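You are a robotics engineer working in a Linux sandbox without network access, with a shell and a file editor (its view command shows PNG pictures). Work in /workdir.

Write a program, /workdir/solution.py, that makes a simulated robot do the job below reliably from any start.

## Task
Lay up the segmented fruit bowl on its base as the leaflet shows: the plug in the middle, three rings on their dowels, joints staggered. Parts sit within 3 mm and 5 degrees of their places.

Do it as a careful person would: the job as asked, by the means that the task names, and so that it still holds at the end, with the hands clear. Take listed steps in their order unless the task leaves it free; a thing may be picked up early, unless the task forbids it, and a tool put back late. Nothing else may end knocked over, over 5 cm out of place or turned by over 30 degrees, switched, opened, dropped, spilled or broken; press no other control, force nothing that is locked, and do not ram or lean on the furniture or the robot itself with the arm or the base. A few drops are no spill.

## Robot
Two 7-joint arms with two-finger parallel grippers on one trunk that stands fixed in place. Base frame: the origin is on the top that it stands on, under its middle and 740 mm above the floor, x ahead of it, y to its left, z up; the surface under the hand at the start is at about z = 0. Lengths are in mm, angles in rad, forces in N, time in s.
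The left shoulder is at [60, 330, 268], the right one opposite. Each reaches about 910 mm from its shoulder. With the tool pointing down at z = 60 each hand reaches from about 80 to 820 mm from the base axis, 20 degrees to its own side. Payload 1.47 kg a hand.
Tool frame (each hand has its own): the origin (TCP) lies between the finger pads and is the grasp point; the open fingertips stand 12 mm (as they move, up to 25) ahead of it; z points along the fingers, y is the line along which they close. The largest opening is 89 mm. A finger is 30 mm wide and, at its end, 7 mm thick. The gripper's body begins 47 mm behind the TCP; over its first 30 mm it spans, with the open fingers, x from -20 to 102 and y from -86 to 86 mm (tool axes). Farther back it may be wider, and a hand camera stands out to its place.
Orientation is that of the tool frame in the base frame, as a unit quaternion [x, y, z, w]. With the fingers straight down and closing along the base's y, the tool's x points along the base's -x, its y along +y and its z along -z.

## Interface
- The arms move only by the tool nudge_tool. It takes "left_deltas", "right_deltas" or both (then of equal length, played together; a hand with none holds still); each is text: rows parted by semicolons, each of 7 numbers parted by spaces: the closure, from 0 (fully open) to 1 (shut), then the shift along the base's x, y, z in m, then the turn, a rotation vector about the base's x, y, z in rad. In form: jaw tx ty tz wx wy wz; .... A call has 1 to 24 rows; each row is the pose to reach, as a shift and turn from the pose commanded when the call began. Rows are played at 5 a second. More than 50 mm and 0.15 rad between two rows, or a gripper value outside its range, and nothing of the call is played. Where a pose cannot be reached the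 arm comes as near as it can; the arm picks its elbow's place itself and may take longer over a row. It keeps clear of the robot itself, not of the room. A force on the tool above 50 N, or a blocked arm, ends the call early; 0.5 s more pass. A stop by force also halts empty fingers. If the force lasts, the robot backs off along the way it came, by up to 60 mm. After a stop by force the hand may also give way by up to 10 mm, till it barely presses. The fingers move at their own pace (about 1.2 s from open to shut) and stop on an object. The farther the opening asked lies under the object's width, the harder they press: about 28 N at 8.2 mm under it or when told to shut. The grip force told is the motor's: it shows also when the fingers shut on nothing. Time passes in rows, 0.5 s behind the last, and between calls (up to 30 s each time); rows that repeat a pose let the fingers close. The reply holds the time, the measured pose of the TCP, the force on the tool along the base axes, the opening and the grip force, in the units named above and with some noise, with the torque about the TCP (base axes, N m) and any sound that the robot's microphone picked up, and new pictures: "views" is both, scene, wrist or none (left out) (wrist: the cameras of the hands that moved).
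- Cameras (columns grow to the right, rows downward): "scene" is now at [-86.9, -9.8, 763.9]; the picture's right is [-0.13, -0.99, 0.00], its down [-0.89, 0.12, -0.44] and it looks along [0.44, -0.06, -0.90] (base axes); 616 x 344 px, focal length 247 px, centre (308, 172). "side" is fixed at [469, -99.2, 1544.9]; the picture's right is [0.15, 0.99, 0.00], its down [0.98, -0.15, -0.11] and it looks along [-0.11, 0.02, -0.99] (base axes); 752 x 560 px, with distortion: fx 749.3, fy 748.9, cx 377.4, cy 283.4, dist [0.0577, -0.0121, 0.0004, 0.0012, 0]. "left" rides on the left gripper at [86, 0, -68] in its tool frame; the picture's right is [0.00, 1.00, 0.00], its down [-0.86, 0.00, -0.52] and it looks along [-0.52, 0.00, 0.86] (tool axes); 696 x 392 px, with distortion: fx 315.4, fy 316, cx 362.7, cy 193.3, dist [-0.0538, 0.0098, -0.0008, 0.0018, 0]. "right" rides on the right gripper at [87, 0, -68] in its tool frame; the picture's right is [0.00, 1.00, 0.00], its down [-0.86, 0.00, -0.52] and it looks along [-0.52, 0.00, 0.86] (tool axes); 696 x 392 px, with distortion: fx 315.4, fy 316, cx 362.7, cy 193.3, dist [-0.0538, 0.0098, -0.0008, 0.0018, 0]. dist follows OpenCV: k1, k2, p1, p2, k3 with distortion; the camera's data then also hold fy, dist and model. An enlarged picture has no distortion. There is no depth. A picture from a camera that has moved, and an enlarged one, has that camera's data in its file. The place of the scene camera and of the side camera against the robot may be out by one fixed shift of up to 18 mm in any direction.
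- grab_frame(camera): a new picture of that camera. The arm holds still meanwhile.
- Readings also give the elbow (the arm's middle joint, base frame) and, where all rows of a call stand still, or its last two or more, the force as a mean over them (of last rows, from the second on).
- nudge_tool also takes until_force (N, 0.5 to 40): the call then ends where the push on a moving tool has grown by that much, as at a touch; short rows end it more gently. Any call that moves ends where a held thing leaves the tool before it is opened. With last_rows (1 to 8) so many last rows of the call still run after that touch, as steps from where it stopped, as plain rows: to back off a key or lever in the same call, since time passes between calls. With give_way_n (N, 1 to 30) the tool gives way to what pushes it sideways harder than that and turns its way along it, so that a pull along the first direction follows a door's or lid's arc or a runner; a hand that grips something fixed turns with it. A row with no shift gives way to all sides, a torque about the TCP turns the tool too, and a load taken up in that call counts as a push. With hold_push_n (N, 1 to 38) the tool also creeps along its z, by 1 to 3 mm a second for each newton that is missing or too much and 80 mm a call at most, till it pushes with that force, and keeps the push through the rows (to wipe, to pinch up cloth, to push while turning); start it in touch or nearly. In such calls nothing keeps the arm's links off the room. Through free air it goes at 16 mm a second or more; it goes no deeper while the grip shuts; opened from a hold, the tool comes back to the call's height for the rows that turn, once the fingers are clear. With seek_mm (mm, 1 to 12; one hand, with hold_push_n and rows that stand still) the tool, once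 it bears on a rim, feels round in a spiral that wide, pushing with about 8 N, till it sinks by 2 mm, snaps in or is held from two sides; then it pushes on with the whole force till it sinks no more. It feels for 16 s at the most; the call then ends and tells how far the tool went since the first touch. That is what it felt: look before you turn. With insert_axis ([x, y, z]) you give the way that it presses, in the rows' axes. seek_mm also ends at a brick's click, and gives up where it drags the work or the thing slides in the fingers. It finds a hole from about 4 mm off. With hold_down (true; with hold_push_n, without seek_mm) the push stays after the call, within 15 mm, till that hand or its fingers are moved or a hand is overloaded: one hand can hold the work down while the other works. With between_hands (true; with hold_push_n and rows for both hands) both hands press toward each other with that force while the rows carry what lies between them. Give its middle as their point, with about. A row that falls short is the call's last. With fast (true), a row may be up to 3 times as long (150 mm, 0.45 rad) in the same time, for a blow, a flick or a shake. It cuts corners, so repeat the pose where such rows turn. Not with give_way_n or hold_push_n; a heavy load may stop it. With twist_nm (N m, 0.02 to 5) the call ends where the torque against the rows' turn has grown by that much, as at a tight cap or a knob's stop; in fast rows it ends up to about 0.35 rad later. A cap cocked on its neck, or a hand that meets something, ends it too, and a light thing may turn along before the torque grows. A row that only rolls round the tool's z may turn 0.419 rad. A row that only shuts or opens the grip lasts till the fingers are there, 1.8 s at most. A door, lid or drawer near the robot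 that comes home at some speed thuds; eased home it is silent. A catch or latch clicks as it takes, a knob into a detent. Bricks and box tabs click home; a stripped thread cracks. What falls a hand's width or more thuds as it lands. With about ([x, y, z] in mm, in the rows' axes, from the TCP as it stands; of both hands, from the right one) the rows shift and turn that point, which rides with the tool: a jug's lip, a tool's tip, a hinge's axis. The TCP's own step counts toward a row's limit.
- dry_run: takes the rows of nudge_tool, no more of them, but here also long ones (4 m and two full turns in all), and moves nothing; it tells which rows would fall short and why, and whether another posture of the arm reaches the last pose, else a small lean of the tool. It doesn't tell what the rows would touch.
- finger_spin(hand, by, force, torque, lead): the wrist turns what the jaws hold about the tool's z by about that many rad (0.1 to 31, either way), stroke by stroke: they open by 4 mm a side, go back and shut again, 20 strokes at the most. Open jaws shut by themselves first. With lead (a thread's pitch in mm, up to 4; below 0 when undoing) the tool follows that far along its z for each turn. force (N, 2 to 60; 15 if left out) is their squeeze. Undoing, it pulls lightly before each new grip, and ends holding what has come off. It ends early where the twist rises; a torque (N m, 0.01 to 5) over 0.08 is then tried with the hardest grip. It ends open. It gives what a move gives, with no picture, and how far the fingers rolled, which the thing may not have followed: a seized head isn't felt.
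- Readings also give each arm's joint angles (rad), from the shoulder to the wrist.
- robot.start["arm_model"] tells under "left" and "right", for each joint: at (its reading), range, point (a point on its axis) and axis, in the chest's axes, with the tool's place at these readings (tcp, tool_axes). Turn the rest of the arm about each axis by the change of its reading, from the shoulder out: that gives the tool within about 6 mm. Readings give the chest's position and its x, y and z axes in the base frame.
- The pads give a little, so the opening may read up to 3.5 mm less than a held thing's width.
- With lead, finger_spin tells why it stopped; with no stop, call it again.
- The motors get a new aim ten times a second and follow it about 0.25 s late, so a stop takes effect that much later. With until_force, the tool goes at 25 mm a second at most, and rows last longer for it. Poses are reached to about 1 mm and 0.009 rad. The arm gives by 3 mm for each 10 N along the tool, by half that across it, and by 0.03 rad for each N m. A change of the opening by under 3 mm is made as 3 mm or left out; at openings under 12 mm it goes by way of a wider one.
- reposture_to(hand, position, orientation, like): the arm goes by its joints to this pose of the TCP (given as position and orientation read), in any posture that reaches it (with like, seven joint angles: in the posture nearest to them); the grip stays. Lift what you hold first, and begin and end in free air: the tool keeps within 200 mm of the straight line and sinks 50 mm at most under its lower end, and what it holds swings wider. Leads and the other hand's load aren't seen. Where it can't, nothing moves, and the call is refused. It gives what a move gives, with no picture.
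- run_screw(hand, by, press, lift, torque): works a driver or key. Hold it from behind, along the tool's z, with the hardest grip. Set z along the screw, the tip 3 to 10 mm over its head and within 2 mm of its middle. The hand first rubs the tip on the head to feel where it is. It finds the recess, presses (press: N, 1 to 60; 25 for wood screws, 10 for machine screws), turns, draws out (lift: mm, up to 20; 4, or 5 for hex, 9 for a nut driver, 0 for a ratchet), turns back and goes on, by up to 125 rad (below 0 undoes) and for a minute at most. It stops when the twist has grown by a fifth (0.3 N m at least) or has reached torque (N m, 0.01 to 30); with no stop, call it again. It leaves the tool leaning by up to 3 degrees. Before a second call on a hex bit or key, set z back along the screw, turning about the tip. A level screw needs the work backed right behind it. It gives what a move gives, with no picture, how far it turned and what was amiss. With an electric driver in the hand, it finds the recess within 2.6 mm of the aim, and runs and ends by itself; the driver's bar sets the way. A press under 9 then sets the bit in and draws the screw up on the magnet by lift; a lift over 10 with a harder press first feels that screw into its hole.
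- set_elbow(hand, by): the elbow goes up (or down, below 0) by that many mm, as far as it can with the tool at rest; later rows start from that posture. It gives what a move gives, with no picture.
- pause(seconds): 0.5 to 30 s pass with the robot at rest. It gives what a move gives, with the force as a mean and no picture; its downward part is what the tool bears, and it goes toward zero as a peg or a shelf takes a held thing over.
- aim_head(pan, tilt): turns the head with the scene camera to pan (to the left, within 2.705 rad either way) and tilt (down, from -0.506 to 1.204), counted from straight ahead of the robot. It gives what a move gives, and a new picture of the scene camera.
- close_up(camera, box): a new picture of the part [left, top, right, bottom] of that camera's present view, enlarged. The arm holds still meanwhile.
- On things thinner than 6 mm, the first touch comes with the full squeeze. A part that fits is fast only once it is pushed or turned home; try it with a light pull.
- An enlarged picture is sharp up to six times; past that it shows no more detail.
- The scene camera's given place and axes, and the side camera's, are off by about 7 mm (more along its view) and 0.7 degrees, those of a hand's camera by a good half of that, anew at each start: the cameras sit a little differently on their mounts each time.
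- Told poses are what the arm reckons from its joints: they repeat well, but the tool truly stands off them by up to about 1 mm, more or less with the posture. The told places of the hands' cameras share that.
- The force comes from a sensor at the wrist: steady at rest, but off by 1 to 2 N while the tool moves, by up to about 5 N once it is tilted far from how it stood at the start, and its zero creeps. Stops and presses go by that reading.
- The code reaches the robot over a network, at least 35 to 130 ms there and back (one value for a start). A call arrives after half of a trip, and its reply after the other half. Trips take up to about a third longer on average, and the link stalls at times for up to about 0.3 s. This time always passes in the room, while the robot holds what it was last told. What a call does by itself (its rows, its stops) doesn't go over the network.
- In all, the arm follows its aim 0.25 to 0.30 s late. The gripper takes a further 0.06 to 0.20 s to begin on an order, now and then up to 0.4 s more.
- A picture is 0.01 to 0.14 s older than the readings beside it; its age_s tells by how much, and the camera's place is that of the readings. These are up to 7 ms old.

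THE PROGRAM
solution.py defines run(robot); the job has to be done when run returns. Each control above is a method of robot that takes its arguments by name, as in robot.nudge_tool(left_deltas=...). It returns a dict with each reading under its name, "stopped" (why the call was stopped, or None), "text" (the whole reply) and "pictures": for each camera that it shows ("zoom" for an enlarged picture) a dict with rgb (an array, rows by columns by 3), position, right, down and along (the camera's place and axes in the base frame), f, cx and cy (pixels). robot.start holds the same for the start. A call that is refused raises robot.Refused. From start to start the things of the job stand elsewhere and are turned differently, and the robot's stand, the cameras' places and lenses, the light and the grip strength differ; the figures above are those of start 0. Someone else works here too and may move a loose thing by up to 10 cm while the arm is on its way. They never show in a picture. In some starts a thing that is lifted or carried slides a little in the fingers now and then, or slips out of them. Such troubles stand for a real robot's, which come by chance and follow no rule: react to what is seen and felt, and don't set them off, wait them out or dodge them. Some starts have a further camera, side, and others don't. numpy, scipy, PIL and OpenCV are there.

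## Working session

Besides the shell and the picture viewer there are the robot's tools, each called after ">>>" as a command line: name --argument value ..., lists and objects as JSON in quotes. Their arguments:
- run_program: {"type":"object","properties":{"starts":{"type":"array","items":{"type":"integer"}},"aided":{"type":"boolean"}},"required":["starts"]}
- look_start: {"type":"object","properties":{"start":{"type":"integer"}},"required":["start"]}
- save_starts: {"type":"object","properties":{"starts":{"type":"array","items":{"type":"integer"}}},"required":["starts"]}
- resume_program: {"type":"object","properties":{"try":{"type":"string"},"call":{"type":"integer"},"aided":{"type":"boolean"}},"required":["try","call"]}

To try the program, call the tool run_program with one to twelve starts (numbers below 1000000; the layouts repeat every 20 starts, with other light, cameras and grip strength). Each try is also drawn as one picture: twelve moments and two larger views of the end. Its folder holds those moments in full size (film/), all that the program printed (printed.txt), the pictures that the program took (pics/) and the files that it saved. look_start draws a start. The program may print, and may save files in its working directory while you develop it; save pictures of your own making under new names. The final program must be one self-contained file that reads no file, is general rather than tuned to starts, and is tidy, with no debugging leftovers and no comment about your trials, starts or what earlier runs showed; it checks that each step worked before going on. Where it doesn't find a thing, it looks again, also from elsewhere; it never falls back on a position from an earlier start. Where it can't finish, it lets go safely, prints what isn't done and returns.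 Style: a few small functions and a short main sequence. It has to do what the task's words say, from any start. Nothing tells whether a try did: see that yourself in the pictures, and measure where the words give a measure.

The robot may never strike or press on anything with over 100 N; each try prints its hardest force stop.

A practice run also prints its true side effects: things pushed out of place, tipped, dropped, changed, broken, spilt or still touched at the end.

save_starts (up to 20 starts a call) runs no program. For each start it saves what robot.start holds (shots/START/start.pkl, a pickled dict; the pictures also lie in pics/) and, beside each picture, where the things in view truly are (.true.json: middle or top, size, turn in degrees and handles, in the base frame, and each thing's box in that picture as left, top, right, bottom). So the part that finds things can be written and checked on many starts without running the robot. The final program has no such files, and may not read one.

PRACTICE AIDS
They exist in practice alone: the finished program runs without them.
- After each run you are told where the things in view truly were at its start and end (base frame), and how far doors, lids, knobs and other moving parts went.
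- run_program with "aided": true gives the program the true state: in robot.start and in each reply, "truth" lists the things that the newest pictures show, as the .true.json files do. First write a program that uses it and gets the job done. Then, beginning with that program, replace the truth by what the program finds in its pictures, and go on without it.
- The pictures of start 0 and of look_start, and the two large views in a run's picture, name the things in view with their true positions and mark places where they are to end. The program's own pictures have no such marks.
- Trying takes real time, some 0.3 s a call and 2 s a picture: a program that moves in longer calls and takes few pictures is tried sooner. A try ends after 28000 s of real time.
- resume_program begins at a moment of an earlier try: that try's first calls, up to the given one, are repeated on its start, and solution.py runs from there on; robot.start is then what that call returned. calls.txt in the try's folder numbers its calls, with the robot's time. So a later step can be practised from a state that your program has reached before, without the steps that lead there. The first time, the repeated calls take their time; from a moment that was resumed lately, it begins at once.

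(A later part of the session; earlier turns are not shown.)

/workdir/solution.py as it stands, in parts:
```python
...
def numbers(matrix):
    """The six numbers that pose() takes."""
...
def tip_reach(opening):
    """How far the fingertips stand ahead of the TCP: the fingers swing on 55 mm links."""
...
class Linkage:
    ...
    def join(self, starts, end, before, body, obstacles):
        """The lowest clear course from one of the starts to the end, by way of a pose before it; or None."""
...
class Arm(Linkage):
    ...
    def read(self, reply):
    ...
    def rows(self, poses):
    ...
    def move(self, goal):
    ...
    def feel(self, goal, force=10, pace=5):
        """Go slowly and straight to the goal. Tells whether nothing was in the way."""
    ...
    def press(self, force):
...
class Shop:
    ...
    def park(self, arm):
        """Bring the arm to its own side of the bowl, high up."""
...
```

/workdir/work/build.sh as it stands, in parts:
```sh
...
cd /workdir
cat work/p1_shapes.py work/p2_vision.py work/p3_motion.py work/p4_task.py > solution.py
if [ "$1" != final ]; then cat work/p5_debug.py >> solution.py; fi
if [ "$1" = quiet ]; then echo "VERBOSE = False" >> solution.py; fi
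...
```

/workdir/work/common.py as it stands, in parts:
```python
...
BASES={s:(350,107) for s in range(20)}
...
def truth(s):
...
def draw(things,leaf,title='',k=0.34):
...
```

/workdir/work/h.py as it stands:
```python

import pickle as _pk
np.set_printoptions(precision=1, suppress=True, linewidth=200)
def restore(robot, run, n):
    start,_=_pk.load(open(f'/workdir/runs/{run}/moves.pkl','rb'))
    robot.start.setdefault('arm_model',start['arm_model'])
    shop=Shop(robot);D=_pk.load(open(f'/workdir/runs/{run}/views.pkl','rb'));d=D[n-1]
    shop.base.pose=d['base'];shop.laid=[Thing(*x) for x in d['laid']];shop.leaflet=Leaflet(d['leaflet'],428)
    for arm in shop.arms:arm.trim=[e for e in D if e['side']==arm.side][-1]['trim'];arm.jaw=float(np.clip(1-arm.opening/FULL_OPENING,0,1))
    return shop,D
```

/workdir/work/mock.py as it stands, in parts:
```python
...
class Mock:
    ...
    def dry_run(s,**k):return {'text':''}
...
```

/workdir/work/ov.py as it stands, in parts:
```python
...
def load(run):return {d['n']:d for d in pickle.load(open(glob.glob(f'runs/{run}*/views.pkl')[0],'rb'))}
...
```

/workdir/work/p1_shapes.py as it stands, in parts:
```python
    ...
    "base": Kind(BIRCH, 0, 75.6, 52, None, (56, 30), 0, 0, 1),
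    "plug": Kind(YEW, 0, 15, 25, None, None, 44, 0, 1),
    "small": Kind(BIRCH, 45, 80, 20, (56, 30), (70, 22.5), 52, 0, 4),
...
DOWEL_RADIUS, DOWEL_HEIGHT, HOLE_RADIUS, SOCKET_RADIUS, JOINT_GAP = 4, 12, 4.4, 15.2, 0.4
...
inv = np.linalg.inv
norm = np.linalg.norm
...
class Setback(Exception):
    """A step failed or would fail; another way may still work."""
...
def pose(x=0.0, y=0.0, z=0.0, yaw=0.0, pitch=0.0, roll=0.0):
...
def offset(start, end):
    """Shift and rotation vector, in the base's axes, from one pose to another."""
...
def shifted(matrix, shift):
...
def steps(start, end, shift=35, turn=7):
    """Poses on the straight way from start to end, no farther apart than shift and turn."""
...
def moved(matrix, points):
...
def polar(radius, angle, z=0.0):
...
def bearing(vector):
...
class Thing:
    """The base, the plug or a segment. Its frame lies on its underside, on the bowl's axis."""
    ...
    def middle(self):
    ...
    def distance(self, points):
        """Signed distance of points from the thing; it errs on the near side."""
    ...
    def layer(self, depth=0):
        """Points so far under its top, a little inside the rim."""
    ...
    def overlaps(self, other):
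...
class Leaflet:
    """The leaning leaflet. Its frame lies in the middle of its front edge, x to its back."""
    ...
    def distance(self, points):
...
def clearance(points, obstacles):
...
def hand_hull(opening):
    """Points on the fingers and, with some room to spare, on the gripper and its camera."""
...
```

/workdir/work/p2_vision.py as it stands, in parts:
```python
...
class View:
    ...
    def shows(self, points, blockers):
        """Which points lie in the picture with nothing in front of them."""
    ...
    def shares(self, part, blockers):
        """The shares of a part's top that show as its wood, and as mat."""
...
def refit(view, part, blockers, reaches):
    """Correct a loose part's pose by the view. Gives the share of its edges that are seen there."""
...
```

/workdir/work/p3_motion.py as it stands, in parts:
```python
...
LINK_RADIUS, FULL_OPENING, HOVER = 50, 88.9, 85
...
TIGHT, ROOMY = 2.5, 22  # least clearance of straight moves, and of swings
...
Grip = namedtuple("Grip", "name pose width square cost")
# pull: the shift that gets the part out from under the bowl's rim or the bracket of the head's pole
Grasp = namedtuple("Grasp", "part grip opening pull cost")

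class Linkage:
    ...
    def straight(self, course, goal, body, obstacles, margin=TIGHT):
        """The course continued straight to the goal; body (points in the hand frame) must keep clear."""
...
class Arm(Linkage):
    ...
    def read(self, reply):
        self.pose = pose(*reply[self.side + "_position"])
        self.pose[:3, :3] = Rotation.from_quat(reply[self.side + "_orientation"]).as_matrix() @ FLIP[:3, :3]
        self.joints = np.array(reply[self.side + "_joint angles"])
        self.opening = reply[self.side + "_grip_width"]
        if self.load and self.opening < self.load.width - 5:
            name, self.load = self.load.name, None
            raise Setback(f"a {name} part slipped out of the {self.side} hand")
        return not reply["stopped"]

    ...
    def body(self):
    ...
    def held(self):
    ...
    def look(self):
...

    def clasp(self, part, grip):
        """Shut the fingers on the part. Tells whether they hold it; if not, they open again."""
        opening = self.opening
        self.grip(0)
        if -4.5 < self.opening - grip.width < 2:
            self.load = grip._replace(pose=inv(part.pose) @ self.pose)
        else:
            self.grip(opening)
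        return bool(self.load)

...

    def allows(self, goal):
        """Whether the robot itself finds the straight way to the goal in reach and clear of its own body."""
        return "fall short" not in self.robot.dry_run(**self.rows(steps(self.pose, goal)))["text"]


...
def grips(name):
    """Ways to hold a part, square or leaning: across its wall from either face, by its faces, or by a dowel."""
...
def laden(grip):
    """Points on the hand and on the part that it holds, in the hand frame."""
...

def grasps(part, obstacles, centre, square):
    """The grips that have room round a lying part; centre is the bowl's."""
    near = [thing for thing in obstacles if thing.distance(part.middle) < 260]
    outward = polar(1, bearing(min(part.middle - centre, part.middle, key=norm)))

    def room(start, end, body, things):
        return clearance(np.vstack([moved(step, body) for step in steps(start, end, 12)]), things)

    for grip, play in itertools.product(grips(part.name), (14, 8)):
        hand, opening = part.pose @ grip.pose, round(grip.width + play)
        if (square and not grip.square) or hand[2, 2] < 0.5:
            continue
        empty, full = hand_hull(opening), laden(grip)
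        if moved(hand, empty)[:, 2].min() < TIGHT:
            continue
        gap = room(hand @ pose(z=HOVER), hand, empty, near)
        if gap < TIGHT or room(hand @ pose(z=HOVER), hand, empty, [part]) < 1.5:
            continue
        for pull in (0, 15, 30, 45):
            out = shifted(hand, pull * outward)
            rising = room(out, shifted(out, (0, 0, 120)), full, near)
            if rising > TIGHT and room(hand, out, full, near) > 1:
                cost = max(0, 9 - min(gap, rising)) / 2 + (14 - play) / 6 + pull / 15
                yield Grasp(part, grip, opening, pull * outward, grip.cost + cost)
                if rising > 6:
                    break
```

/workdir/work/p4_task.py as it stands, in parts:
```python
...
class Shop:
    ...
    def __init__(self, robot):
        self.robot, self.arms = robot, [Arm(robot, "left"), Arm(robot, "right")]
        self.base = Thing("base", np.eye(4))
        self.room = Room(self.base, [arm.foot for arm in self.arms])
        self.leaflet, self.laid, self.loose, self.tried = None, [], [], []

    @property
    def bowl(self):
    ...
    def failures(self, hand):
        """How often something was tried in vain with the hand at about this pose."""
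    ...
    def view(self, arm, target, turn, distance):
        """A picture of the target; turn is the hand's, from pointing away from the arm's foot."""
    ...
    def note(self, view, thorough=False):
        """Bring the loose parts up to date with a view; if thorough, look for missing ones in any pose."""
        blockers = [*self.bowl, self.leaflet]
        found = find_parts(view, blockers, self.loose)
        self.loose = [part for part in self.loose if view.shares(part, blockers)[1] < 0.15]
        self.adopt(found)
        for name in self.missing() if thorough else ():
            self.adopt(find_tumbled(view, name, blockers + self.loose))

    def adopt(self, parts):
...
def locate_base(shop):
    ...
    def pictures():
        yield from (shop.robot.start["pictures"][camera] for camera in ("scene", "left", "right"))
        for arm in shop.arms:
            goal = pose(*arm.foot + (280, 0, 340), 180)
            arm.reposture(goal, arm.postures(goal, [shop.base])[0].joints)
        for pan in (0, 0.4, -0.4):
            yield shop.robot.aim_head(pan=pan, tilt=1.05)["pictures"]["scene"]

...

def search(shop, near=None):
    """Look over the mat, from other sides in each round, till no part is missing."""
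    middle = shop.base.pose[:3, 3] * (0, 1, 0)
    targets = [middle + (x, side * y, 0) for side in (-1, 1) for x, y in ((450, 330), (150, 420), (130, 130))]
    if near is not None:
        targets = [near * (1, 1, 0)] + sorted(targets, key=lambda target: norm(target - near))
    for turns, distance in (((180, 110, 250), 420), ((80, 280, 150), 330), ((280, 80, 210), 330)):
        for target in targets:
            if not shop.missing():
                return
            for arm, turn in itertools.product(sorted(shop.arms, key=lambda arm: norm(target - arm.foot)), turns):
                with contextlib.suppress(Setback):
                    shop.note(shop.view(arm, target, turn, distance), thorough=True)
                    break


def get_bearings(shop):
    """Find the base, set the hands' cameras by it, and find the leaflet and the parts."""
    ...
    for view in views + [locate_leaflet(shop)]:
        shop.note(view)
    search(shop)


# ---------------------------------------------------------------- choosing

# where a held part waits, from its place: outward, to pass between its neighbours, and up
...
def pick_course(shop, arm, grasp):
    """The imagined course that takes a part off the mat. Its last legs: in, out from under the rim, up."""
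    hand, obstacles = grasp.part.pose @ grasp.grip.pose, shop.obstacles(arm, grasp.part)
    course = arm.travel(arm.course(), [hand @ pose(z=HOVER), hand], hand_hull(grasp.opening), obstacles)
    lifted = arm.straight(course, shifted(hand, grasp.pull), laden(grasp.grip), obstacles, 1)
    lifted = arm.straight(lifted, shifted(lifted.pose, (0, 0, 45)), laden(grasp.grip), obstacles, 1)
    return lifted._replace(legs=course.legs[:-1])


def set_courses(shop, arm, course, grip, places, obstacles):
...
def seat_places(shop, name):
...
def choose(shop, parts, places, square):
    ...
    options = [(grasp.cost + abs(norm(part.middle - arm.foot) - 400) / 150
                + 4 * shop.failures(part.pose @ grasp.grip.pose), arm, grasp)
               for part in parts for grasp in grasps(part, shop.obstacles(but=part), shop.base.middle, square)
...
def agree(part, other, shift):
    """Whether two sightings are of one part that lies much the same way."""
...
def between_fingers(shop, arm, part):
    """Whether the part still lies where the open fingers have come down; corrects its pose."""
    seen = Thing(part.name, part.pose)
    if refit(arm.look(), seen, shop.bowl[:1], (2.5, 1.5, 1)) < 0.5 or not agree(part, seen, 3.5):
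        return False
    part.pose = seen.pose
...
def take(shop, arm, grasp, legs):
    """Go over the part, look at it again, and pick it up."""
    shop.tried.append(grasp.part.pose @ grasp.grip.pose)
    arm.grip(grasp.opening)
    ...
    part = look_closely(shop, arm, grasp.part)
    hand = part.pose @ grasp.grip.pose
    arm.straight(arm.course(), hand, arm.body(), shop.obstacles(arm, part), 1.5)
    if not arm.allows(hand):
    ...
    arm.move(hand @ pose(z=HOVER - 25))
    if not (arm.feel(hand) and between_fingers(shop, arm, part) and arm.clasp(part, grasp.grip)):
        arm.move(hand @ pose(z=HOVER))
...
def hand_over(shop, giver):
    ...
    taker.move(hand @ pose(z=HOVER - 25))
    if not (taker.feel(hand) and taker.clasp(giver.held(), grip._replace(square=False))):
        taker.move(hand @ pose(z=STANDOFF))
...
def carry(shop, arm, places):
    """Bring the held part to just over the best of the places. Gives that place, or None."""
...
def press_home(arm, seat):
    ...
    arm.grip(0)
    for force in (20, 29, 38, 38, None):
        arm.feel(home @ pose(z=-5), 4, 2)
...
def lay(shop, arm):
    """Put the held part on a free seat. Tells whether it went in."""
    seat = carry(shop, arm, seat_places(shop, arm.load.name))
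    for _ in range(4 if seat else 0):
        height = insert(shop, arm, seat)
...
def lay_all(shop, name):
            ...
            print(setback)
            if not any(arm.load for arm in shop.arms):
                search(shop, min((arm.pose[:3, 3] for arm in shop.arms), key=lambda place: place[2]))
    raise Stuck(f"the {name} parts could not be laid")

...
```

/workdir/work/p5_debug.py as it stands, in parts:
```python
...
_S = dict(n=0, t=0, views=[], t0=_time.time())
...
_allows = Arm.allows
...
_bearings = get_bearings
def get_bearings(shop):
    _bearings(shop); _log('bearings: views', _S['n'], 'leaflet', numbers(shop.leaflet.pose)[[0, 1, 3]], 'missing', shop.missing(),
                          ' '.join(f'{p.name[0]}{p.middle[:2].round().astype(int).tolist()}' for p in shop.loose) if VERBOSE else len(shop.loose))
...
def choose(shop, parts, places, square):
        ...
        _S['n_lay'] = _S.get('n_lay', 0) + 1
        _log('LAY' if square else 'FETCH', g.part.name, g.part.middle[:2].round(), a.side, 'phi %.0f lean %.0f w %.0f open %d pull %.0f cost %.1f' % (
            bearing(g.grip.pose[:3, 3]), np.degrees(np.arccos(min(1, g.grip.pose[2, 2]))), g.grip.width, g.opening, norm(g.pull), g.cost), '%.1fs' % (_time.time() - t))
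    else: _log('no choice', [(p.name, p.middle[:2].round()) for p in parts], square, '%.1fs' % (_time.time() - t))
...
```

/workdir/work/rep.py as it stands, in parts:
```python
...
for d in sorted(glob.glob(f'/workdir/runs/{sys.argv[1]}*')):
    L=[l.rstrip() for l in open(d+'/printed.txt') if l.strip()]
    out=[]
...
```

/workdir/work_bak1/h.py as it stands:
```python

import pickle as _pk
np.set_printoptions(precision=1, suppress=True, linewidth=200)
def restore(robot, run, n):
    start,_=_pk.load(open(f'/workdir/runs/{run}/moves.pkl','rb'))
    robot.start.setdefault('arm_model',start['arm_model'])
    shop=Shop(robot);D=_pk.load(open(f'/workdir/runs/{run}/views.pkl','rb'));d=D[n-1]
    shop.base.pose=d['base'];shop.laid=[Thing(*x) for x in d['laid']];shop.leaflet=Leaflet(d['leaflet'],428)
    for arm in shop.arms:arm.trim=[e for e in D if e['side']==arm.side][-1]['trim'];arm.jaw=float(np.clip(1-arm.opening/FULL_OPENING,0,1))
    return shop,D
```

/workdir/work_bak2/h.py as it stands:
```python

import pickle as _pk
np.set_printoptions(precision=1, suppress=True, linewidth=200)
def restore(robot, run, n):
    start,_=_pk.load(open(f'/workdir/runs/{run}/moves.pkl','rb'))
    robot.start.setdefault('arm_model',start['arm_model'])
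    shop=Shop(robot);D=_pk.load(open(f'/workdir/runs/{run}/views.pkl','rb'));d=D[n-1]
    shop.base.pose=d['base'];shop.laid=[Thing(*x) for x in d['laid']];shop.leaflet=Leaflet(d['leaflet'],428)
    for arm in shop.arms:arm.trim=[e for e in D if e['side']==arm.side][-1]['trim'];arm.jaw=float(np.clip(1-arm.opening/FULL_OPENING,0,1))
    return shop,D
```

>>> resume_program --try "022_start32" --call 40

```text
start 32: the program ran to its end; ended at 94 s after 9 calls; force stops 0; side effects: none; picture: runs/023_start32/film.png
truly, at the start (base frame, mm): yew plug middle [204.0, -130.0, 13.0], turned -122.0 degrees; small birch segment middle [33.0, -148.0, 16.0], turned 159.0 degrees; small birch segment middle [278.0, 238.0, 16.0], turned 15.0 degrees; small birch segment middle [181.0, -490.0, 16.0], turned 151.0 degrees; small birch segment middle [389.0, -352.0, 16.0], turned 15.0 degrees; medium walnut segment middle [83.0, 197.0, 16.0], turned -85.0 degrees; medium walnut segment middle [390.0, -25.0, 16.0], turned -18.0 degrees; medium walnut segment middle [303.0, -333.0, 16.0], turned -5.0 degrees; medium walnut segment middle [472.0, -603.0, 16.0], turned 55.0 degrees; large birch segment middle [238.0, 75.0, 10.0], turned 144.0 degrees; large birch segment middle [461.0, 212.0, 10.0], turned 67.0 degrees; large birch segment middle [174.0, -315.0, 10.0], turned -4.0 degrees; large birch segment middle [298.0, -506.0, 10.0], turned -5.0 degrees; bowl leaflet middle [558.0, -251.0, 133.0], turned -92.0 degrees
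truly, at the end (base frame, mm): yew plug middle [204.0, -130.0, 13.0], turned -122.0 degrees; small birch segment middle [33.0, -148.0, 16.0], turned 159.0 degrees; small birch segment middle [278.0, 238.0, 16.0], turned 15.0 degrees; small birch segment middle [181.0, -490.0, 16.0], turned 151.0 degrees; small birch segment middle [389.0, -352.0, 16.0], turned 15.0 degrees; medium walnut segment middle [83.0, 197.0, 16.0], turned -85.0 degrees; medium walnut segment middle [390.0, -25.0, 16.0], turned -18.0 degrees; medium walnut segment middle [303.0, -333.0, 16.0], turned -5.0 degrees; medium walnut segment middle [472.0, -603.0, 16.0], turned 55.0 degrees; large birch segment middle [238.0, 75.0, 10.0], turned 144.0 degrees; large birch segment middle [461.0, 212.0, 10.0], turned 67.0 degrees; large birch segment middle [174.0, -315.0, 10.0], turned -4.0 degrees; large birch segment middle [298.0, -506.0, 10.0], turned -5.0 degrees; bowl leaflet middle [558.0, -251.0, 133.0], turned -92.0 degrees
joints [0.04, -0.4, -0.81, 2.86, 0.13, 1.24, -2.63] [ 204.6 -352.4   92.1  -70.4   44.8   -0.4]
right hand would fall short: row 3 (row 3: the arm would meet the robot's body; short by 28.0 mm and 0.0 rad; no clear posture reaches the last pose from here; it does with the tool turned by [-0.07, 0.175, 0.192] rad about the base axes)
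60 [0.01, -0.39, -0.77, 2.86, 0.14, 1.24, -2.64] [-15.2, -367.1, 554.1] right hand would fall short: row 3 (row 3: the arm would meet the robot's body; short by 28.0 mm and 0.0 rad; no clear posture reaches the last pose from here; it does with the tool turned by [-0.07, 0.175, 0.192] rad about the base axes)
60 [0.01, -0.39, -0.77, 2.86, 0.14, 1.24, -2.64] [-16.0, -367.1, 554.1] right hand would fall short: row 3 (row 3: the arm would meet the robot's body; short by 28.0 mm and 0.0 rad; no clear posture reaches the last pose from here; it does with the tool turned by [-0.07, 0.175, 0.192] rad about the base axes)
-180 [0.01, -0.39, -0.77, 2.86, 0.14, 1.24, -2.64] [-16.0, -367.1, 554.1] right hand would fall short: row 3 (row 3: the arm would meet the robot's body; short by 28.0 mm and 0.0 rad; no clear posture reaches the last pose from here; it does with the tool turned by [-0.07, 0.175, 0.192] rad about the base axes)
-60 [0.01, -0.39, -0.77, 2.86, 0.14, 1.24, -2.64] [-16.0, -367.1, 554.1] right hand would fall short: row 3 (row 3: the arm would meet the robot's body; short by 28.0 mm and 0.0 rad; no clear posture reaches the last pose from here; it does with the tool turned by [-0.07, 0.175, 0.192] rad about the base axes)
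```

```bash
cd /workdir && cat > work/x4.py <<'E'
def ask(robot,arm,goal):
    t=robot.dry_run(**arm.rows([goal@pose(z=150),goal]))['text']
    return '#' if 'fall short' not in t else 'o' if 'another posture' in t and 'no clear' not in t else '.' if 'no clear' in t or 'no posture' in t else '?'+t
def run(robot):
    shop,D=restore(robot,'022_start32',14)
    shop.leaflet=Leaflet(D[13]['leaflet'],428)
    arm=shop.arms[1];shop.park(arm);shop.park(shop.arms[0])
    print('yaw: 0 camera toward foot; r=100..200; columns: lean outward 0,15,30,45 | inward 15, 30')
    for who in (arm,shop.arms[0]):
      for yaw in (0,45,90,135,180,225,270,315):
        out=[]
        for lean in (0,15,30,45,-15):
            if who is not arm and lean<0: continue
            out.append(''.join(ask(robot,who,pose(*arm.foot)@pose(r,0,20)@pose(pitch=lean)@pose(yaw=yaw)) for r in (100,125,150,175,200)))
        print(who.side,yaw,' '.join(out))
E
cat work/p[1-4]*.py work/h.py work/x4.py > solution.py; python3 - <<'E'
exec(open('/workdir/work/p1_shapes.py').read());exec(open('/workdir/work/common.py').read())
ims=[]
for s in range(20):
    P,L=truth(s);ims.append(draw(P+[Thing('base',pose(*BASES[s]))],L,str(s),0.25))
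    print(s,' '.join('%s%.0f'%(p.name[0],d) for p in P for d in [min(norm(p.middle[:2]-(60,y)) for y in(330,-330))] if d<200),end=' | ')
cv2.imwrite('/workdir/work/a.png',np.vstack([np.hstack(ims[i:i+4]) for i in range(0,20,4)]))
E
```

```text
0 p192 s162 l155 | 1 m195 l152 | 2 s165 | 3 s149 m138 l102 | 4 s130 s147 m178 m190 | 5 s151 m188 | 6 s169 | 7 s191 | 8 s172 s141 s155 | 9 s158 m139 l195 | 10  | 11 s187 m168 l142 | 12 s188 s195 m144 l127 | 13 s185 s195 m161 | 14 p157 m186 | 15 s160 | 16 s138 m161 | 17 s146 l186 | 18 s194 s168 | 19 s145 s140 | 
```

>>> resume_program --try "022_start32" --call 40

```text
start 32: the program ran to its end; ended at 115 s after 363 calls; force stops 0; side effects: none; picture: runs/024_start32/film.png
truly, at the start (base frame, mm): yew plug middle [204.0, -130.0, 13.0], turned -122.0 degrees; small birch segment middle [33.0, -148.0, 16.0], turned 159.0 degrees; small birch segment middle [278.0, 238.0, 16.0], turned 15.0 degrees; small birch segment middle [181.0, -490.0, 16.0], turned 151.0 degrees; small birch segment middle [389.0, -352.0, 16.0], turned 15.0 degrees; medium walnut segment middle [83.0, 197.0, 16.0], turned -85.0 degrees; medium walnut segment middle [390.0, -25.0, 16.0], turned -18.0 degrees; medium walnut segment middle [303.0, -333.0, 16.0], turned -5.0 degrees; medium walnut segment middle [472.0, -603.0, 16.0], turned 55.0 degrees; large birch segment middle [238.0, 75.0, 10.0], turned 144.0 degrees; large birch segment middle [461.0, 212.0, 10.0], turned 67.0 degrees; large birch segment middle [174.0, -315.0, 10.0], turned -4.0 degrees; large birch segment middle [298.0, -506.0, 10.0], turned -5.0 degrees; bowl leaflet middle [558.0, -251.0, 133.0], turned -92.0 degrees
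truly, at the end (base frame, mm): yew plug middle [204.0, -130.0, 13.0], turned -122.0 degrees; small birch segment middle [33.0, -148.0, 16.0], turned 159.0 degrees; small birch segment middle [278.0, 238.0, 16.0], turned 15.0 degrees; small birch segment middle [181.0, -490.0, 16.0], turned 151.0 degrees; small birch segment middle [389.0, -352.0, 16.0], turned 15.0 degrees; medium walnut segment middle [83.0, 197.0, 16.0], turned -85.0 degrees; medium walnut segment middle [390.0, -25.0, 16.0], turned -18.0 degrees; medium walnut segment middle [303.0, -333.0, 16.0], turned -5.0 degrees; medium walnut segment middle [472.0, -603.0, 16.0], turned 55.0 degrees; large birch segment middle [238.0, 75.0, 10.0], turned 144.0 degrees; large birch segment middle [461.0, 212.0, 10.0], turned 67.0 degrees; large birch segment middle [174.0, -315.0, 10.0], turned -4.0 degrees; large birch segment middle [298.0, -506.0, 10.0], turned -5.0 degrees; bowl leaflet middle [558.0, -251.0, 133.0], turned -92.0 degrees
yaw: 0 camera toward foot; r=100..200; columns: lean outward 0,15,30,45 | inward 15, 30
right 0 ....o ...## .#### ##### .....
right 45 ..oo# .#### .#### .#### ...oo
right 90 ...o# ..### .#### .#### ...oo
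right 135 ..oo# .#### .#### .#### ....o
right 180 ..oo# .#### ##### ##### ....o
right 225 ..oo# .#### .#### .#### ...oo
right 270 ...o# ..### .#### .#### ...oo
right 315 ..oo# .#### .#### .#### ...oo
left 0 ....# ...oo .ooo. o....
left 45 ...## .##oo ..oo. .....
left 90 ...## ..#oo ..oo. .....
left 135 ...## .##oo ..o.. .....
left 180 ...## .##oo ooo.. o....
left 225 ...## .##oo ..o.. .....
left 270 ...o# ..#oo ..oo. .....
left 315 ...oo .oooo ..oo. .....
```

View /workdir/work/a.png

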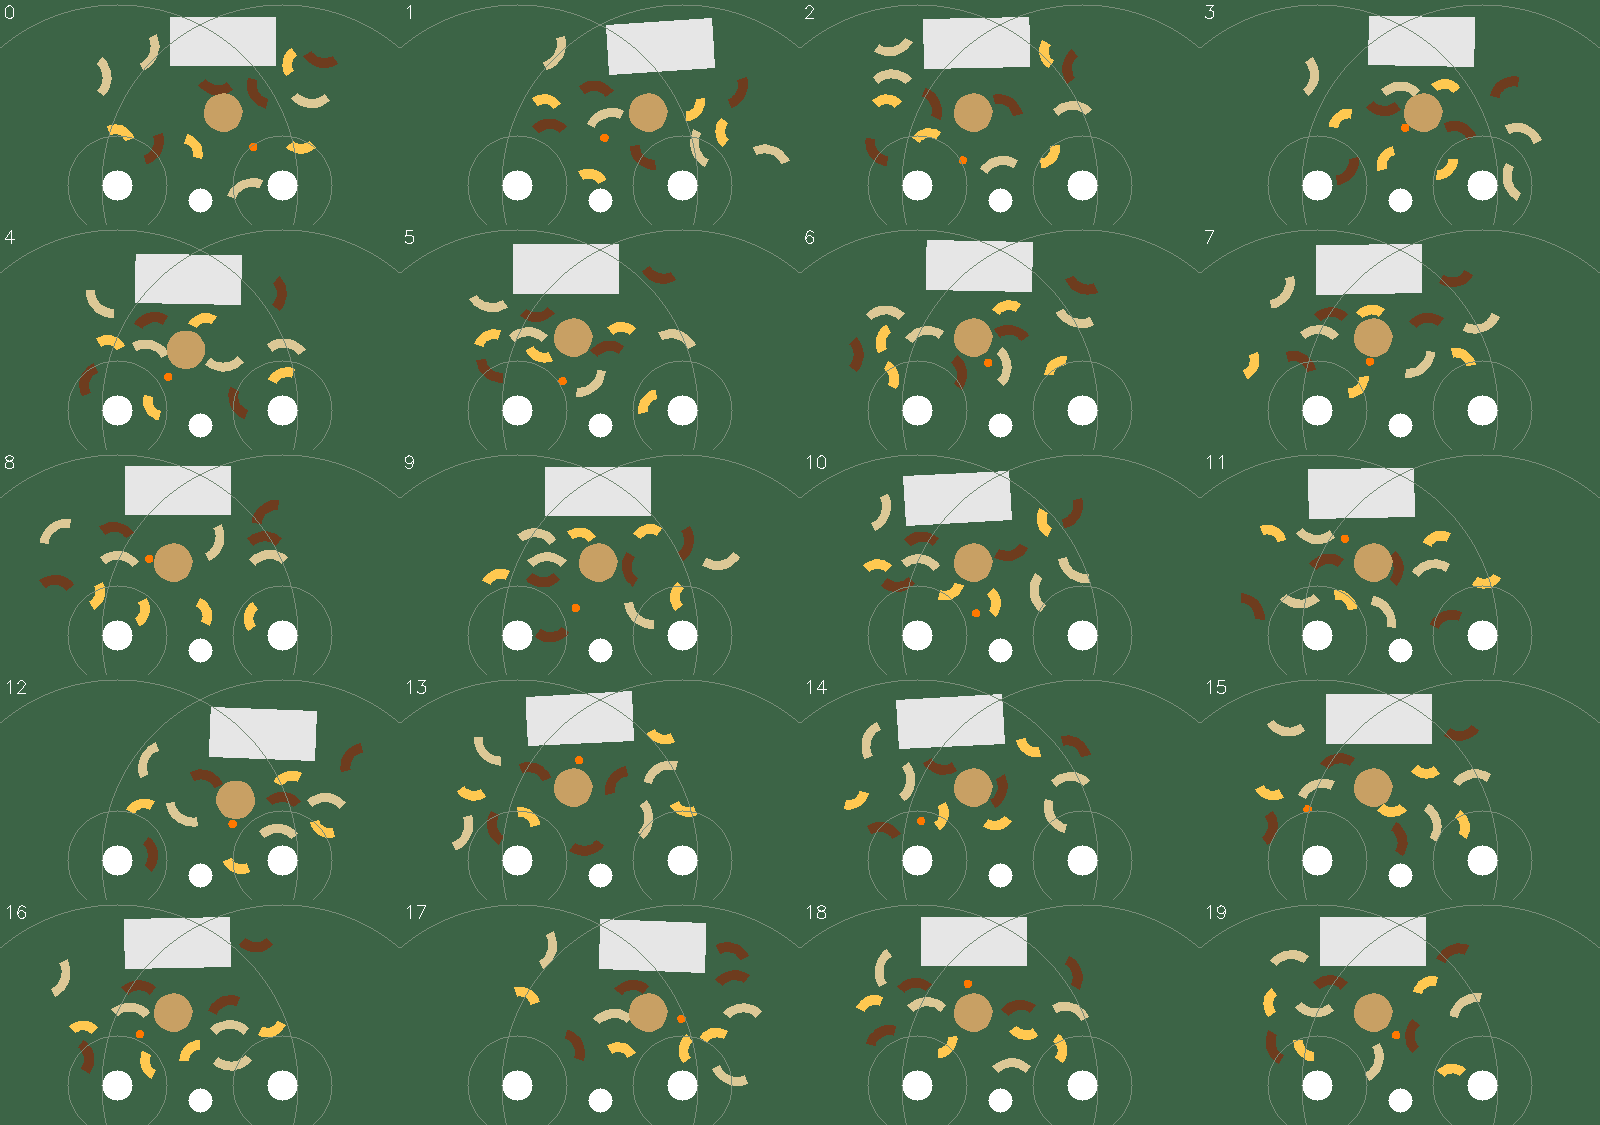

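```bash
cd /workdir && grep -H -B1 'LOST' runs/0{1,2}*/printed.txt | grep -v '^--' | sed 's/runs\///; s/\/printed.txt//; s/|[ 0-9]*\]/]/; s/  */ /g' | cut -c1-170; grep -H 'large \[ *[0-9]*\. *-4[0-9][0-9]' runs/*_start3/printed.txt | cut -c1-170 | tail -4
```

```text
013_start10-[ 449] note 57 2 missing []
013_start10:[ 462] LOST stopped (right hand): the held thing left the tool; the commanded pose is now the measured one [ 351.5 -125.7 208.2 125.5 -2.3 -2.2] 0.0
017_start5-[ 114] LAY small [393. -87.] right phi 0 lean 0 w 38 open 52 pull 0 cost 0.0 1.3s
017_start5:[ 132] LOST [390.6 -87.2 149.6 -91.7 0.1 0.2] 0.0 after 2.0 s (129.5, array([390.9, -87.8, 73. ]))
017_start5-[ 354] note 57 9 missing ['small']
017_start5:[ 365] LOST [ 240.1 -165.2 150.4 -45.4 -0.1 -0.1] 4.8 after 1.6 s (363.2, array([ 240.4, -164.8, 72.7]))
022_start32-[ 518] between 74 True 0.55 [-0.3 0.2 -0. ]
022_start32:[ 522] LOST [100.8 191.2 66.2 5. 45.1 0.1] 8.1 after 40.7 s (481.7, array([416.8, -5.9, 72.9]))
022_start32-[ 534] FETCH medium [ 86. 198.] left phi -22 lean 30 w 8 open 22 pull 0 cost 10.0 3.3s
022_start32:[ 563] LOST [296.4 258.8 150.1 90.7 30.3 -0.2] 0.0 after 8.1 s (554.5, array([ 54.9, 197.6, 96.8]))
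022_start36-[ 496] LAY large [481. 541.] left phi 0 lean 0 w 33 open 47 pull 0 cost 0.0 0.9s
022_start36:[ 514] LOST [453.2 284.6 175.9 130.1 -0.2 -0.7] 0.0 after 2.9 s (511.0, array([481.7, 540.5, 73.2]))
022_start37-[ 434] between 61 True 0.59 [ 0.1 -0.2 -0. ]
022_start37:[ 438] LOST [ 497. -528.4 73.1 -82.8 -0.2 0.5] 22.4 after 35.6 s (402.4, array([222.8, 89.1, 72.2]))
022_start37-[ 579] LAY large [269. 257.] left phi 12 lean 0 w 33 open 47 pull 0 cost 1.0 0.5s
022_start37:[ 593] LOST [ 280.9 273.3 72.5 -122.5 0.1 0.1] 0.0 after 30.0 s (563.2, array([595.4, 192.2, 72.7]))
022_start37-[ 601] LAY large [265. 272.] right phi -12 lean 0 w 33 open 47 pull 0 cost 1.0 1.4s
022_start37:[ 625] LOST [250.6 259. 58.9 36.6 0.2 0.1] 0.0 after 61.9 s (563.2, array([595.4, 192.2, 72.7]))
runs/017_start3/printed.txt:[ 666| 685] LAY large [ 570. -454.] right phi 0 lean 0 w 33 open 47 pull 0 cost 0.0 0.3s
runs/017_start3/printed.txt:[ 704| 750] FETCH large [  69. -432.] right phi -42 lean 30 w 33 open 47 pull 0 cost 6.1 0.9s
runs/017_start3/printed.txt:[ 740| 786] LAY large [ 239. -453.] right phi 12 lean 0 w 33 open 47 pull 0 cost 1.0 0.4s
```

```bash
cd /workdir && for d in runs/022*; do echo -n "${d: -2}: "; grep -m1 -A3 'insert [0-9]' $d/printed.txt | grep -o -m2 'insert [0-9.]*\|pressed.*' | tr '\n' ' '; echo; done; python3 -c "
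import json,glob
for f in glob.glob('shots/1/pics/*scene*.true.json'):
    d=json.load(open(f));print({k:(v if k!='things' else len(v)) for k,v in d.items()});print([t for t in d['things'] if 'plug' in t['name']])
"; grep -n -m12 -A0 '' /dev/null; awk '$2>108 && $2<134' runs/022_start21/calls.txt
```

```text
20: insert 2.9 pressed -2.1 
21: insert 4.5 pressed 0.8 
25: insert 6.7 pressed -1.3 
26: insert 3.2 pressed -1.6 
32: insert 4.7 pressed 1.0 
33: insert 4.9 pressed -1.1 
34: insert 1.9 pressed -1.2 
35: insert 4.5 pressed -1.6 
36: insert 5.2 pressed 0.8 
37: insert 5.8 pressed -1.8 
38: insert 6.2 pressed -0.8 
39: insert 5.1 pressed 1.0 
{'time_s': 0.0, 'things': 14}
[{'name': 'yew plug', 'centre': [249.0, -18.0, 13.0], 'size': [30.0, 30.0, 25.0], 'yaw': 73.0, 'tilt': 0, 'foot_top_z': [0.0, 25.0], 'box': [263, 183, 273, 194]}]
58 108.8 s nudge_tool
59 108.9 s grab_frame
60 109.8 s nudge_tool
61 113.1 s nudge_tool
62 113.2 s grab_frame
63 115.0 s nudge_tool
64 116.0 s nudge_tool
65 117.1 s nudge_tool
66 119.1 s nudge_tool
67 122.1 s nudge_tool
68 124.4 s nudge_tool
69 126.1 s nudge_tool
70 128.4 s nudge_tool
71 129.5 s nudge_tool
72 129.6 s grab_frame
73 132.1 s reposture_to
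```

```bash
cd /workdir && cat > work/x4.py <<'E'
def run(robot):
    shop,D=restore(robot,'022_start21',21)
    arm=shop.arms[0];arm.jaw=1.0
    home=pose(*shop.base.pose[:2,3],44+25+tip_reach(0),numbers(arm.pose)[3])
    print(numbers(arm.pose),arm.opening)
    for force in (10,20,29,38,38,38,None):
        arm.feel(home@pose(z=-6),4,2)
        h=arm.pose[2,3]-home[2,3]
        if force: arm.press(force)
        print(force,'felt %.2f under load %.2f'%(h,arm.pose[2,3]-home[2,3]))
        arm.move(arm.pose@pose(z=25))
    for x,y in ((30,0),(0,30)):
        s=pose(*shop.base.pose[:2,3]+(x,y),52+tip_reach(0),numbers(arm.pose)[3]+(90 if x==0 else 0)*0)
        if x: 
            s=s@pose(0,0);arm.move(arm.pose@pose(z=10))
    arm.move(arm.pose@pose(z=30))
E
cat work/p[1-4]*.py work/h.py work/x4.py > solution.py
```

```text
(no output)
```

>>> resume_program --try "022_start21" --call 69

```text
start 21: the program ran to its end; ended at 164 s after 22 calls; force stops 0; side effects: none; picture: runs/025_start21/film.png
truly, at the start (base frame, mm): yew plug middle [249.0, -18.0, 13.0], turned 73.0 degrees; small birch segment middle [97.0, 31.0, 16.0], turned -15.0 degrees; small birch segment middle [396.0, 213.0, 16.0], turned -10.0 degrees; small birch segment middle [271.0, -488.0, 16.0], turned 93.0 degrees; small birch segment middle [361.0, -383.0, 16.0], turned -129.0 degrees; medium walnut segment middle [296.0, 203.0, 16.0], turned 1.0 degrees; medium walnut segment middle [447.0, 15.0, 16.0], turned -8.0 degrees; medium walnut segment middle [168.0, -170.0, 16.0], turned 137.0 degrees; medium walnut segment middle [430.0, -556.0, 16.0], turned -116.0 degrees; large birch segment middle [334.0, -20.0, 10.0], turned 19.0 degrees; large birch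 segment middle [585.0, 175.0, 10.0], turned -119.0 degrees; large birch segment middle [206.0, -392.0, 10.0], turned 106.0 degrees; large birch segment middle [188.0, -686.0, 10.0], turned -20.0 degrees; bowl leaflet middle [609.0, -243.0, 133.0], turned -86.0 degrees
truly, at the end (base frame, mm): yew plug middle [350.0, -193.0, 55.0], turned 112.0 degrees; small birch segment middle [97.0, 31.0, 16.0], turned -15.0 degrees; small birch segment middle [396.0, 213.0, 16.0], turned -10.0 degrees; small birch segment middle [271.0, -488.0, 16.0], turned 93.0 degrees; small birch segment middle [361.0, -383.0, 16.0], turned -129.0 degrees; medium walnut segment middle [296.0, 203.0, 16.0], turned 1.0 degrees; medium walnut segment middle [447.0, 15.0, 16.0], turned -8.0 degrees; medium walnut segment middle [168.0, -170.0, 16.0], turned 137.0 degrees; medium walnut segment middle [430.0, -556.0, 16.0], turned -116.0 degrees; large birch segment middle [334.0, -20.0, 10.0], turned 19.0 degrees; large birch segment middle [585.0, 175.0, 10.0], turned -119.0 degrees; large birch segment middle [206.0, -392.0, 10.0], turned 106.0 degrees; large birch segment middle [188.0, -686.0, 10.0], turned -20.0 degrees; bowl leaflet middle [609.0, -243.0, 133.0], turned -86.0 degrees
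[ 349.6 -193.4  106.    39.8   -0.1   -0. ] 0.0
10 felt 0.94 under load 0.64
20 felt 0.84 under load 0.44
29 felt 0.74 under load -0.36
38 felt 0.24 under load -1.26
38 felt -0.86 under load -1.76
38 felt -1.06 under load -2.06
None felt -1.66 under load -1.66
```

```bash
cd /workdir && grep -m2 'insert\|pressed' runs/022_start20/printed.txt | cut -c1-60; T=$(grep -m1 pressed runs/022_start20/printed.txt | sed 's/^\[ *\([0-9]*\).*/\1/'); awk -v t=$T '$2>t-9 && $2<t+3' runs/022_start20/calls.txt; sed -i "s/022_start21',21/022_start20',18/; s/arm=shop.arms\[0\]/arm=min(shop.arms,key=lambda a:a.opening)/; s/(10,20,29,38,38,38,None)/(38,38,38,38,None)/; s/z=-6/z=-8/" work/x4.py; cat work/p[1-4]*.py work/h.py work/x4.py > solution.py
```

```text
[ 142| 199]   insert 2.9 [350. -92.  56.] [-0.3 -0.6  2.4 -0
[ 158| 212]   pressed -2.1
86 151.1 s nudge_tool
87 153.3 s nudge_tool
88 154.1 s nudge_tool
89 156.8 s nudge_tool
90 158.5 s nudge_tool
91 158.6 s grab_frame
92 159.5 s nudge_tool
```

>>> resume_program --try "022_start20" --call 88

```text
start 20: the program ran to its end; ended at 179 s after 16 calls; force stops 0; side effects: none; picture: runs/026_start20/film.png
truly, at the start (base frame, mm): yew plug middle [212.0, -213.0, 13.0], turned -13.0 degrees; small birch segment middle [213.0, 23.0, 16.0], turned -59.0 degrees; small birch segment middle [272.0, 319.0, 16.0], turned -22.0 degrees; small birch segment middle [211.0, -404.0, 16.0], turned 179.0 degrees; small birch segment middle [552.0, -357.0, 16.0], turned 79.0 degrees; medium walnut segment middle [204.0, 180.0, 16.0], turned -117.0 degrees; medium walnut segment middle [449.0, -62.0, 16.0], turned 172.0 degrees; medium walnut segment middle [426.0, -226.0, 16.0], turned 120.0 degrees;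 medium walnut segment middle [558.0, -482.0, 16.0], turned 168.0 degrees; large birch segment middle [587.0, 196.0, 10.0], turned -110.0 degrees; large birch segment middle [493.0, 383.0, 10.0], turned -88.0 degrees; large birch segment middle [52.0, -179.0, 10.0], turned 23.0 degrees; large birch segment middle [397.0, -442.0, 10.0], turned 177.0 degrees; bowl leaflet middle [629.0, -93.0, 133.0], turned -90.0 degrees
truly, at the end (base frame, mm): yew plug middle [350.0, -93.0, 54.0], turned -14.0 degrees; small birch segment middle [213.0, 23.0, 16.0], turned -59.0 degrees; small birch segment middle [272.0, 319.0, 16.0], turned -22.0 degrees; small birch segment middle [211.0, -404.0, 16.0], turned 179.0 degrees; small birch segment middle [552.0, -357.0, 16.0], turned 79.0 degrees; medium walnut segment middle [204.0, 180.0, 16.0], turned -117.0 degrees; medium walnut segment middle [412.0, 118.0, 16.0], turned 1.0 degrees; medium walnut segment middle [307.0, -302.0, 16.0], turned 180.0 degrees; medium walnut segment middle [558.0, -482.0, 16.0], turned 168.0 degrees; large birch segment middle [587.0, 196.0, 10.0], turned -110.0 degrees; large birch segment middle [493.0, 383.0, 10.0], turned -88.0 degrees; large birch segment middle [52.0, -179.0, 10.0], turned 23.0 degrees; large birch segment middle [397.0, -442.0, 10.0], turned 177.0 degrees; bowl leaflet middle [629.0, -93.0, 133.0], turned -90.0 degrees
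[349.6 -92.7 104.9 119.5  -0.1  -0.2] 0.0
38 felt -2.26 under load -2.46
38 felt -2.26 under load -2.56
38 felt -2.16 under load -2.46
38 felt -2.06 under load -2.36
None felt -2.16 under load -2.16
```

```bash
cd /workdir && python3 - <<'E'
def sub(f,*pairs):
    p='work/'+f;s=open(p).read()
    for a,b in pairs:
        assert s.count(a)==1,(f,a,s.count(a))
        s=s.replace(a,b)
    open(p,'w').write(s)
sub('p1_shapes.py',('None, None, 44, 0, 1)','None, None, 42, 0, 1)'))
s=open('work/p3_motion.py').read()
i=s.index('def grasps(part')
s=s[:i]+'''def grasps(part, obstacles, centre, square):
    """The grips that have room round a lying part; centre is the bowl's."""
    near = [thing for thing in obstacles if thing.distance(part.middle) < 260]
    outward = polar(1, bearing(min(part.middle - centre, part.middle, key=norm)))
    skews = (0,) if square or part.name == "plug" else (0, -25, 25)

    def room(start, end, body, things):
        return clearance(np.vstack([moved(step, body) for step in steps(start, end, 12)]), things)

    for grip, skew, play in itertools.product(grips(part.name), skews, (14, 8)):
        hand, opening = part.pose @ grip.pose, round(grip.width + play + abs(skew))
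        if (square and not grip.square) or hand[2, 2] < 0.5 or (skew and grip.width == 2 * DOWEL_RADIUS):
            continue
        tips = moved(hand, np.array([0, 0, 8 - tip_reach(grip.width)]))
        hand = pose(*tips, skew) @ shifted(hand, -tips)
        empty, full = hand_hull(opening), laden(grip)
        if moved(hand, empty)[:, 2].min() < TIGHT:
            continue
        gap = room(hand @ pose(z=HOVER), hand, empty, near)
        if gap < TIGHT or room(hand @ pose(z=HOVER), hand, empty, [part]) < 1.5:
            continue
        for pull in (0, 15, 30, 45):
            out = shifted(hand, pull * outward)
            rising = room(out, shifted(out, (0, 0, 120)), full, near)
            if rising > TIGHT and room(hand, out, full, near) > 1:
                cost = max(0, 9 - min(gap, rising)) / 2 + (14 - play) / 6 + pull / 15 + abs(skew) / 5
                yield Grasp(part, inv(part.pose) @ hand, grip, opening, pull * outward, grip.cost + cost)
                if rising > 6:
                    break
'''
open('work/p3_motion.py','w').write(s)
sub('p3_motion.py',
('''# pull: the shift that gets the part out from under the bowl's rim or the bracket of the head's pole
Grasp = namedtuple("Grasp", "part grip opening pull cost")''',
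'''# pose: the hand's, in the frame of the part as it lies; where it is askew, the fingers turn the part into the grip
# pull: the shift that gets the part out from under the bowl's rim or the bracket of the head's pole
Grasp = namedtuple("Grasp", "part pose grip opening pull cost")'''),
('''            name, self.load = self.load.name, None
''','''            name, self.load, self.jaw = self.load.name, None, 0.75
'''),
('''    def allows(self, goal):
        """Whether the robot itself finds the straight way to the goal in reach and clear of its own body."""
        return "fall short" not in self.robot.dry_run(**self.rows(steps(self.pose, goal)))["text"]
''','''    def allows(self, goal, any_posture=False):
        """Whether the robot itself finds the way to the goal in reach and clear of its own body."""
        text = self.robot.dry_run(**self.rows(steps(self.pose, goal)[-4:]))["text"]
        return "fall short" not in text or (any_posture and "another posture" in text)
'''))
sub('p4_task.py',
('''        self.leaflet, self.laid, self.loose, self.tried = None, [], [], []
''','''        self.leaflet, self.laid, self.loose, self.tried = None, [], [], []
        self.trail = None  # where a part last went missing
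'''),
('''        self.loose = [part for part in self.loose if view.shares(part, blockers)[1] < 0.15]
        self.adopt(found)
''','''        for part in [part for part in self.loose if view.shares(part, blockers)[1] > 0.15]:
            self.loose.remove(part)
            if not any(part.overlaps(other) for other in found):
                self.trail = part.middle
        self.adopt(found)
'''),
('def search(shop, near=None):','def search(shop):'),
('''    if near is not None:
        targets = [near * (1, 1, 0)] + sorted(targets, key=lambda target: norm(target - near))
''','''    if shop.trail is not None:
        targets = [shop.trail * (1, 1, 0)] + sorted(targets, key=lambda target: norm(target - shop.trail))
'''),
('''        shop.note(view)
    search(shop)
''','''        shop.note(view)
'''),
('''    hand, obstacles = grasp.part.pose @ grasp.grip.pose, shop''','''    hand, obstacles = grasp.part.pose @ grasp.pose, shop'''),
('''    lifted = arm.straight(lifted, shifted(lifted.pose, (0, 0, 45)), laden(grasp.grip), obstacles, 1)
''','''    lifted = arm.straight(lifted, shifted(lifted.pose, (0, 0, 45)), laden(grasp.grip), obstacles, 1)
    if not arm.allows(hand, any_posture=True):
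        raise Setback("the robot would be in its own way")
'''),
('4 * shop.failures(part.pose @ grasp.grip.pose)','4 * shop.failures(part.pose @ grasp.pose)'),
('''    seen = Thing(part.name, part.pose)
    if refit(arm.look(), seen, shop.bowl[:1], (2.5, 1.5, 1)) < 0.5 or not agree(part, seen, 3.5):
''','''    view, seen = arm.look(), Thing(part.name, part.pose)
    if view.shows(part.layer(), shop.bowl).mean() < 0.3:
        return True
    if refit(view, seen, shop.bowl, (2.5, 1.5, 1)) < 0.45 or not agree(part, seen, 3.5):
'''),
('''"""Whether the part still lies where the open fingers have come down; corrects its pose."""''','''"""Whether the part, as far as it shows, still lies where the open fingers have come down; corrects its pose."""'''),
('shop.tried.append(grasp.part.pose @ grasp.grip.pose)','shop.tried.append(grasp.part.pose @ grasp.pose)'),
('''    hand = part.pose @ grasp.grip.pose
    arm.straight''','''    hand, turn = part.pose @ grasp.pose, grasp.pose @ inv(grasp.grip.pose)
    arm.straight'''),
('''between_fingers(shop, arm, part) and arm.clasp(part, grasp.grip)):''','''between_fingers(shop, arm, part) and arm.clasp(part.pose @ turn, grasp.grip)):'''),
('taker.clasp(giver.held(), grip','taker.clasp(giver.held().pose, grip'),
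('(20, 29, 38, 38, None)','(20, 29, 38, 38, 38, None)'),
('''    seat = carry(shop, arm, seat_places(shop, arm.load.name))
''','''    arm.load = arm.load._replace(square=False)  # if this fails, the part is put down and gripped anew
    seat = carry(shop, arm, seat_places(shop, arm.load.name))
'''),
('''    for arm in shop.arms:
        with contextlib.suppress(Setback):
            shop.park(arm)
    choice''','''    search(shop)
    for arm in shop.arms:
        with contextlib.suppress(Setback):
            shop.park(arm)
    choice'''),
('''            if not any(arm.load for arm in shop.arms):
                search(shop, min((arm.pose[:3, 3] for arm in shop.arms), key=lambda place: place[2]))
''','''            shop.trail = min((arm.pose[:3, 3] for arm in shop.arms), key=lambda place: place[2])
'''))
sub('p3_motion.py',('''    def clasp(self, part, grip):
        """Shut the fingers on the part. Tells''','''    def clasp(self, where, grip):
        """Shut the fingers on a part at this pose. Tells'''),('inv(part.pose) @ self.pose)','inv(where) @ self.pose)'))
sub('p5_debug.py',('''def allows(self, goal):
    ok = _allows(self, goal)
    if not ok: _log''','''def allows(self, goal, any_posture=False):
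    ok = _allows(self, goal, any_posture)
    if any_posture: _S['veto'] = _S.get('veto', 0) + (not ok)
    elif not ok: _log'''),
("""open %d pull %.0f cost %.1f' % (""","""open %d pull %.0f cost %.1f skew %.0f veto %d' % ("""),
("norm(g.pull), g.cost)","norm(g.pull), g.cost, norm(offset(g.pose, g.grip.pose)[3:]), _S.pop('veto', 0))"),
("""    _bearings(shop); _log""","""    _bearings(shop); search(shop); _log"""))
E
work/build.sh; sed -i 's/cost \[0-4\]\\\./cost [0-4]\\./' work/rep.py; timeout 550 python3 work/mock.py 12 3 11
```

```text
1607 solution.py
12 cpu 12 robot 452 dev 99 sink 23 FETCH large[ 186. -316.] r phi13 lean45 w33 o47 p0 c7.0; FETCH medium[ 84. 188.] r phi13 lean45 w38 o52 p0 c4.5
3 cpu 14 robot 485 dev 78 sink 10 FETCH large[455.  -2.] r phi0 lean0 w33 o47 p15 c1.0; lay plug[289. -21.] r phi0 lean0 w30 o44 p15 c2.4; FETCH small[ 117. -192.] r phi-11 lean30 w38 o52 p0 c3.0; FETCH medium[109. 201.] l phi9 lean30 w38 o52 p0 c3.0; FETCH large[  69. -431.] r phi-42 lean30 w33 o47 p0 c6.2
11 cpu 14 robot 422 dev 109 sink 16 FETCH medium[327.   5.] l phi-23 lean0 w8 o22 p15 c9.9; lay medium[ 136. -180.] l phi17 lean15 w38 o52 p0 c2.5; FETCH large[184. 400.] l phi-8 lean30 w33 o47 p0 c3.0
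```

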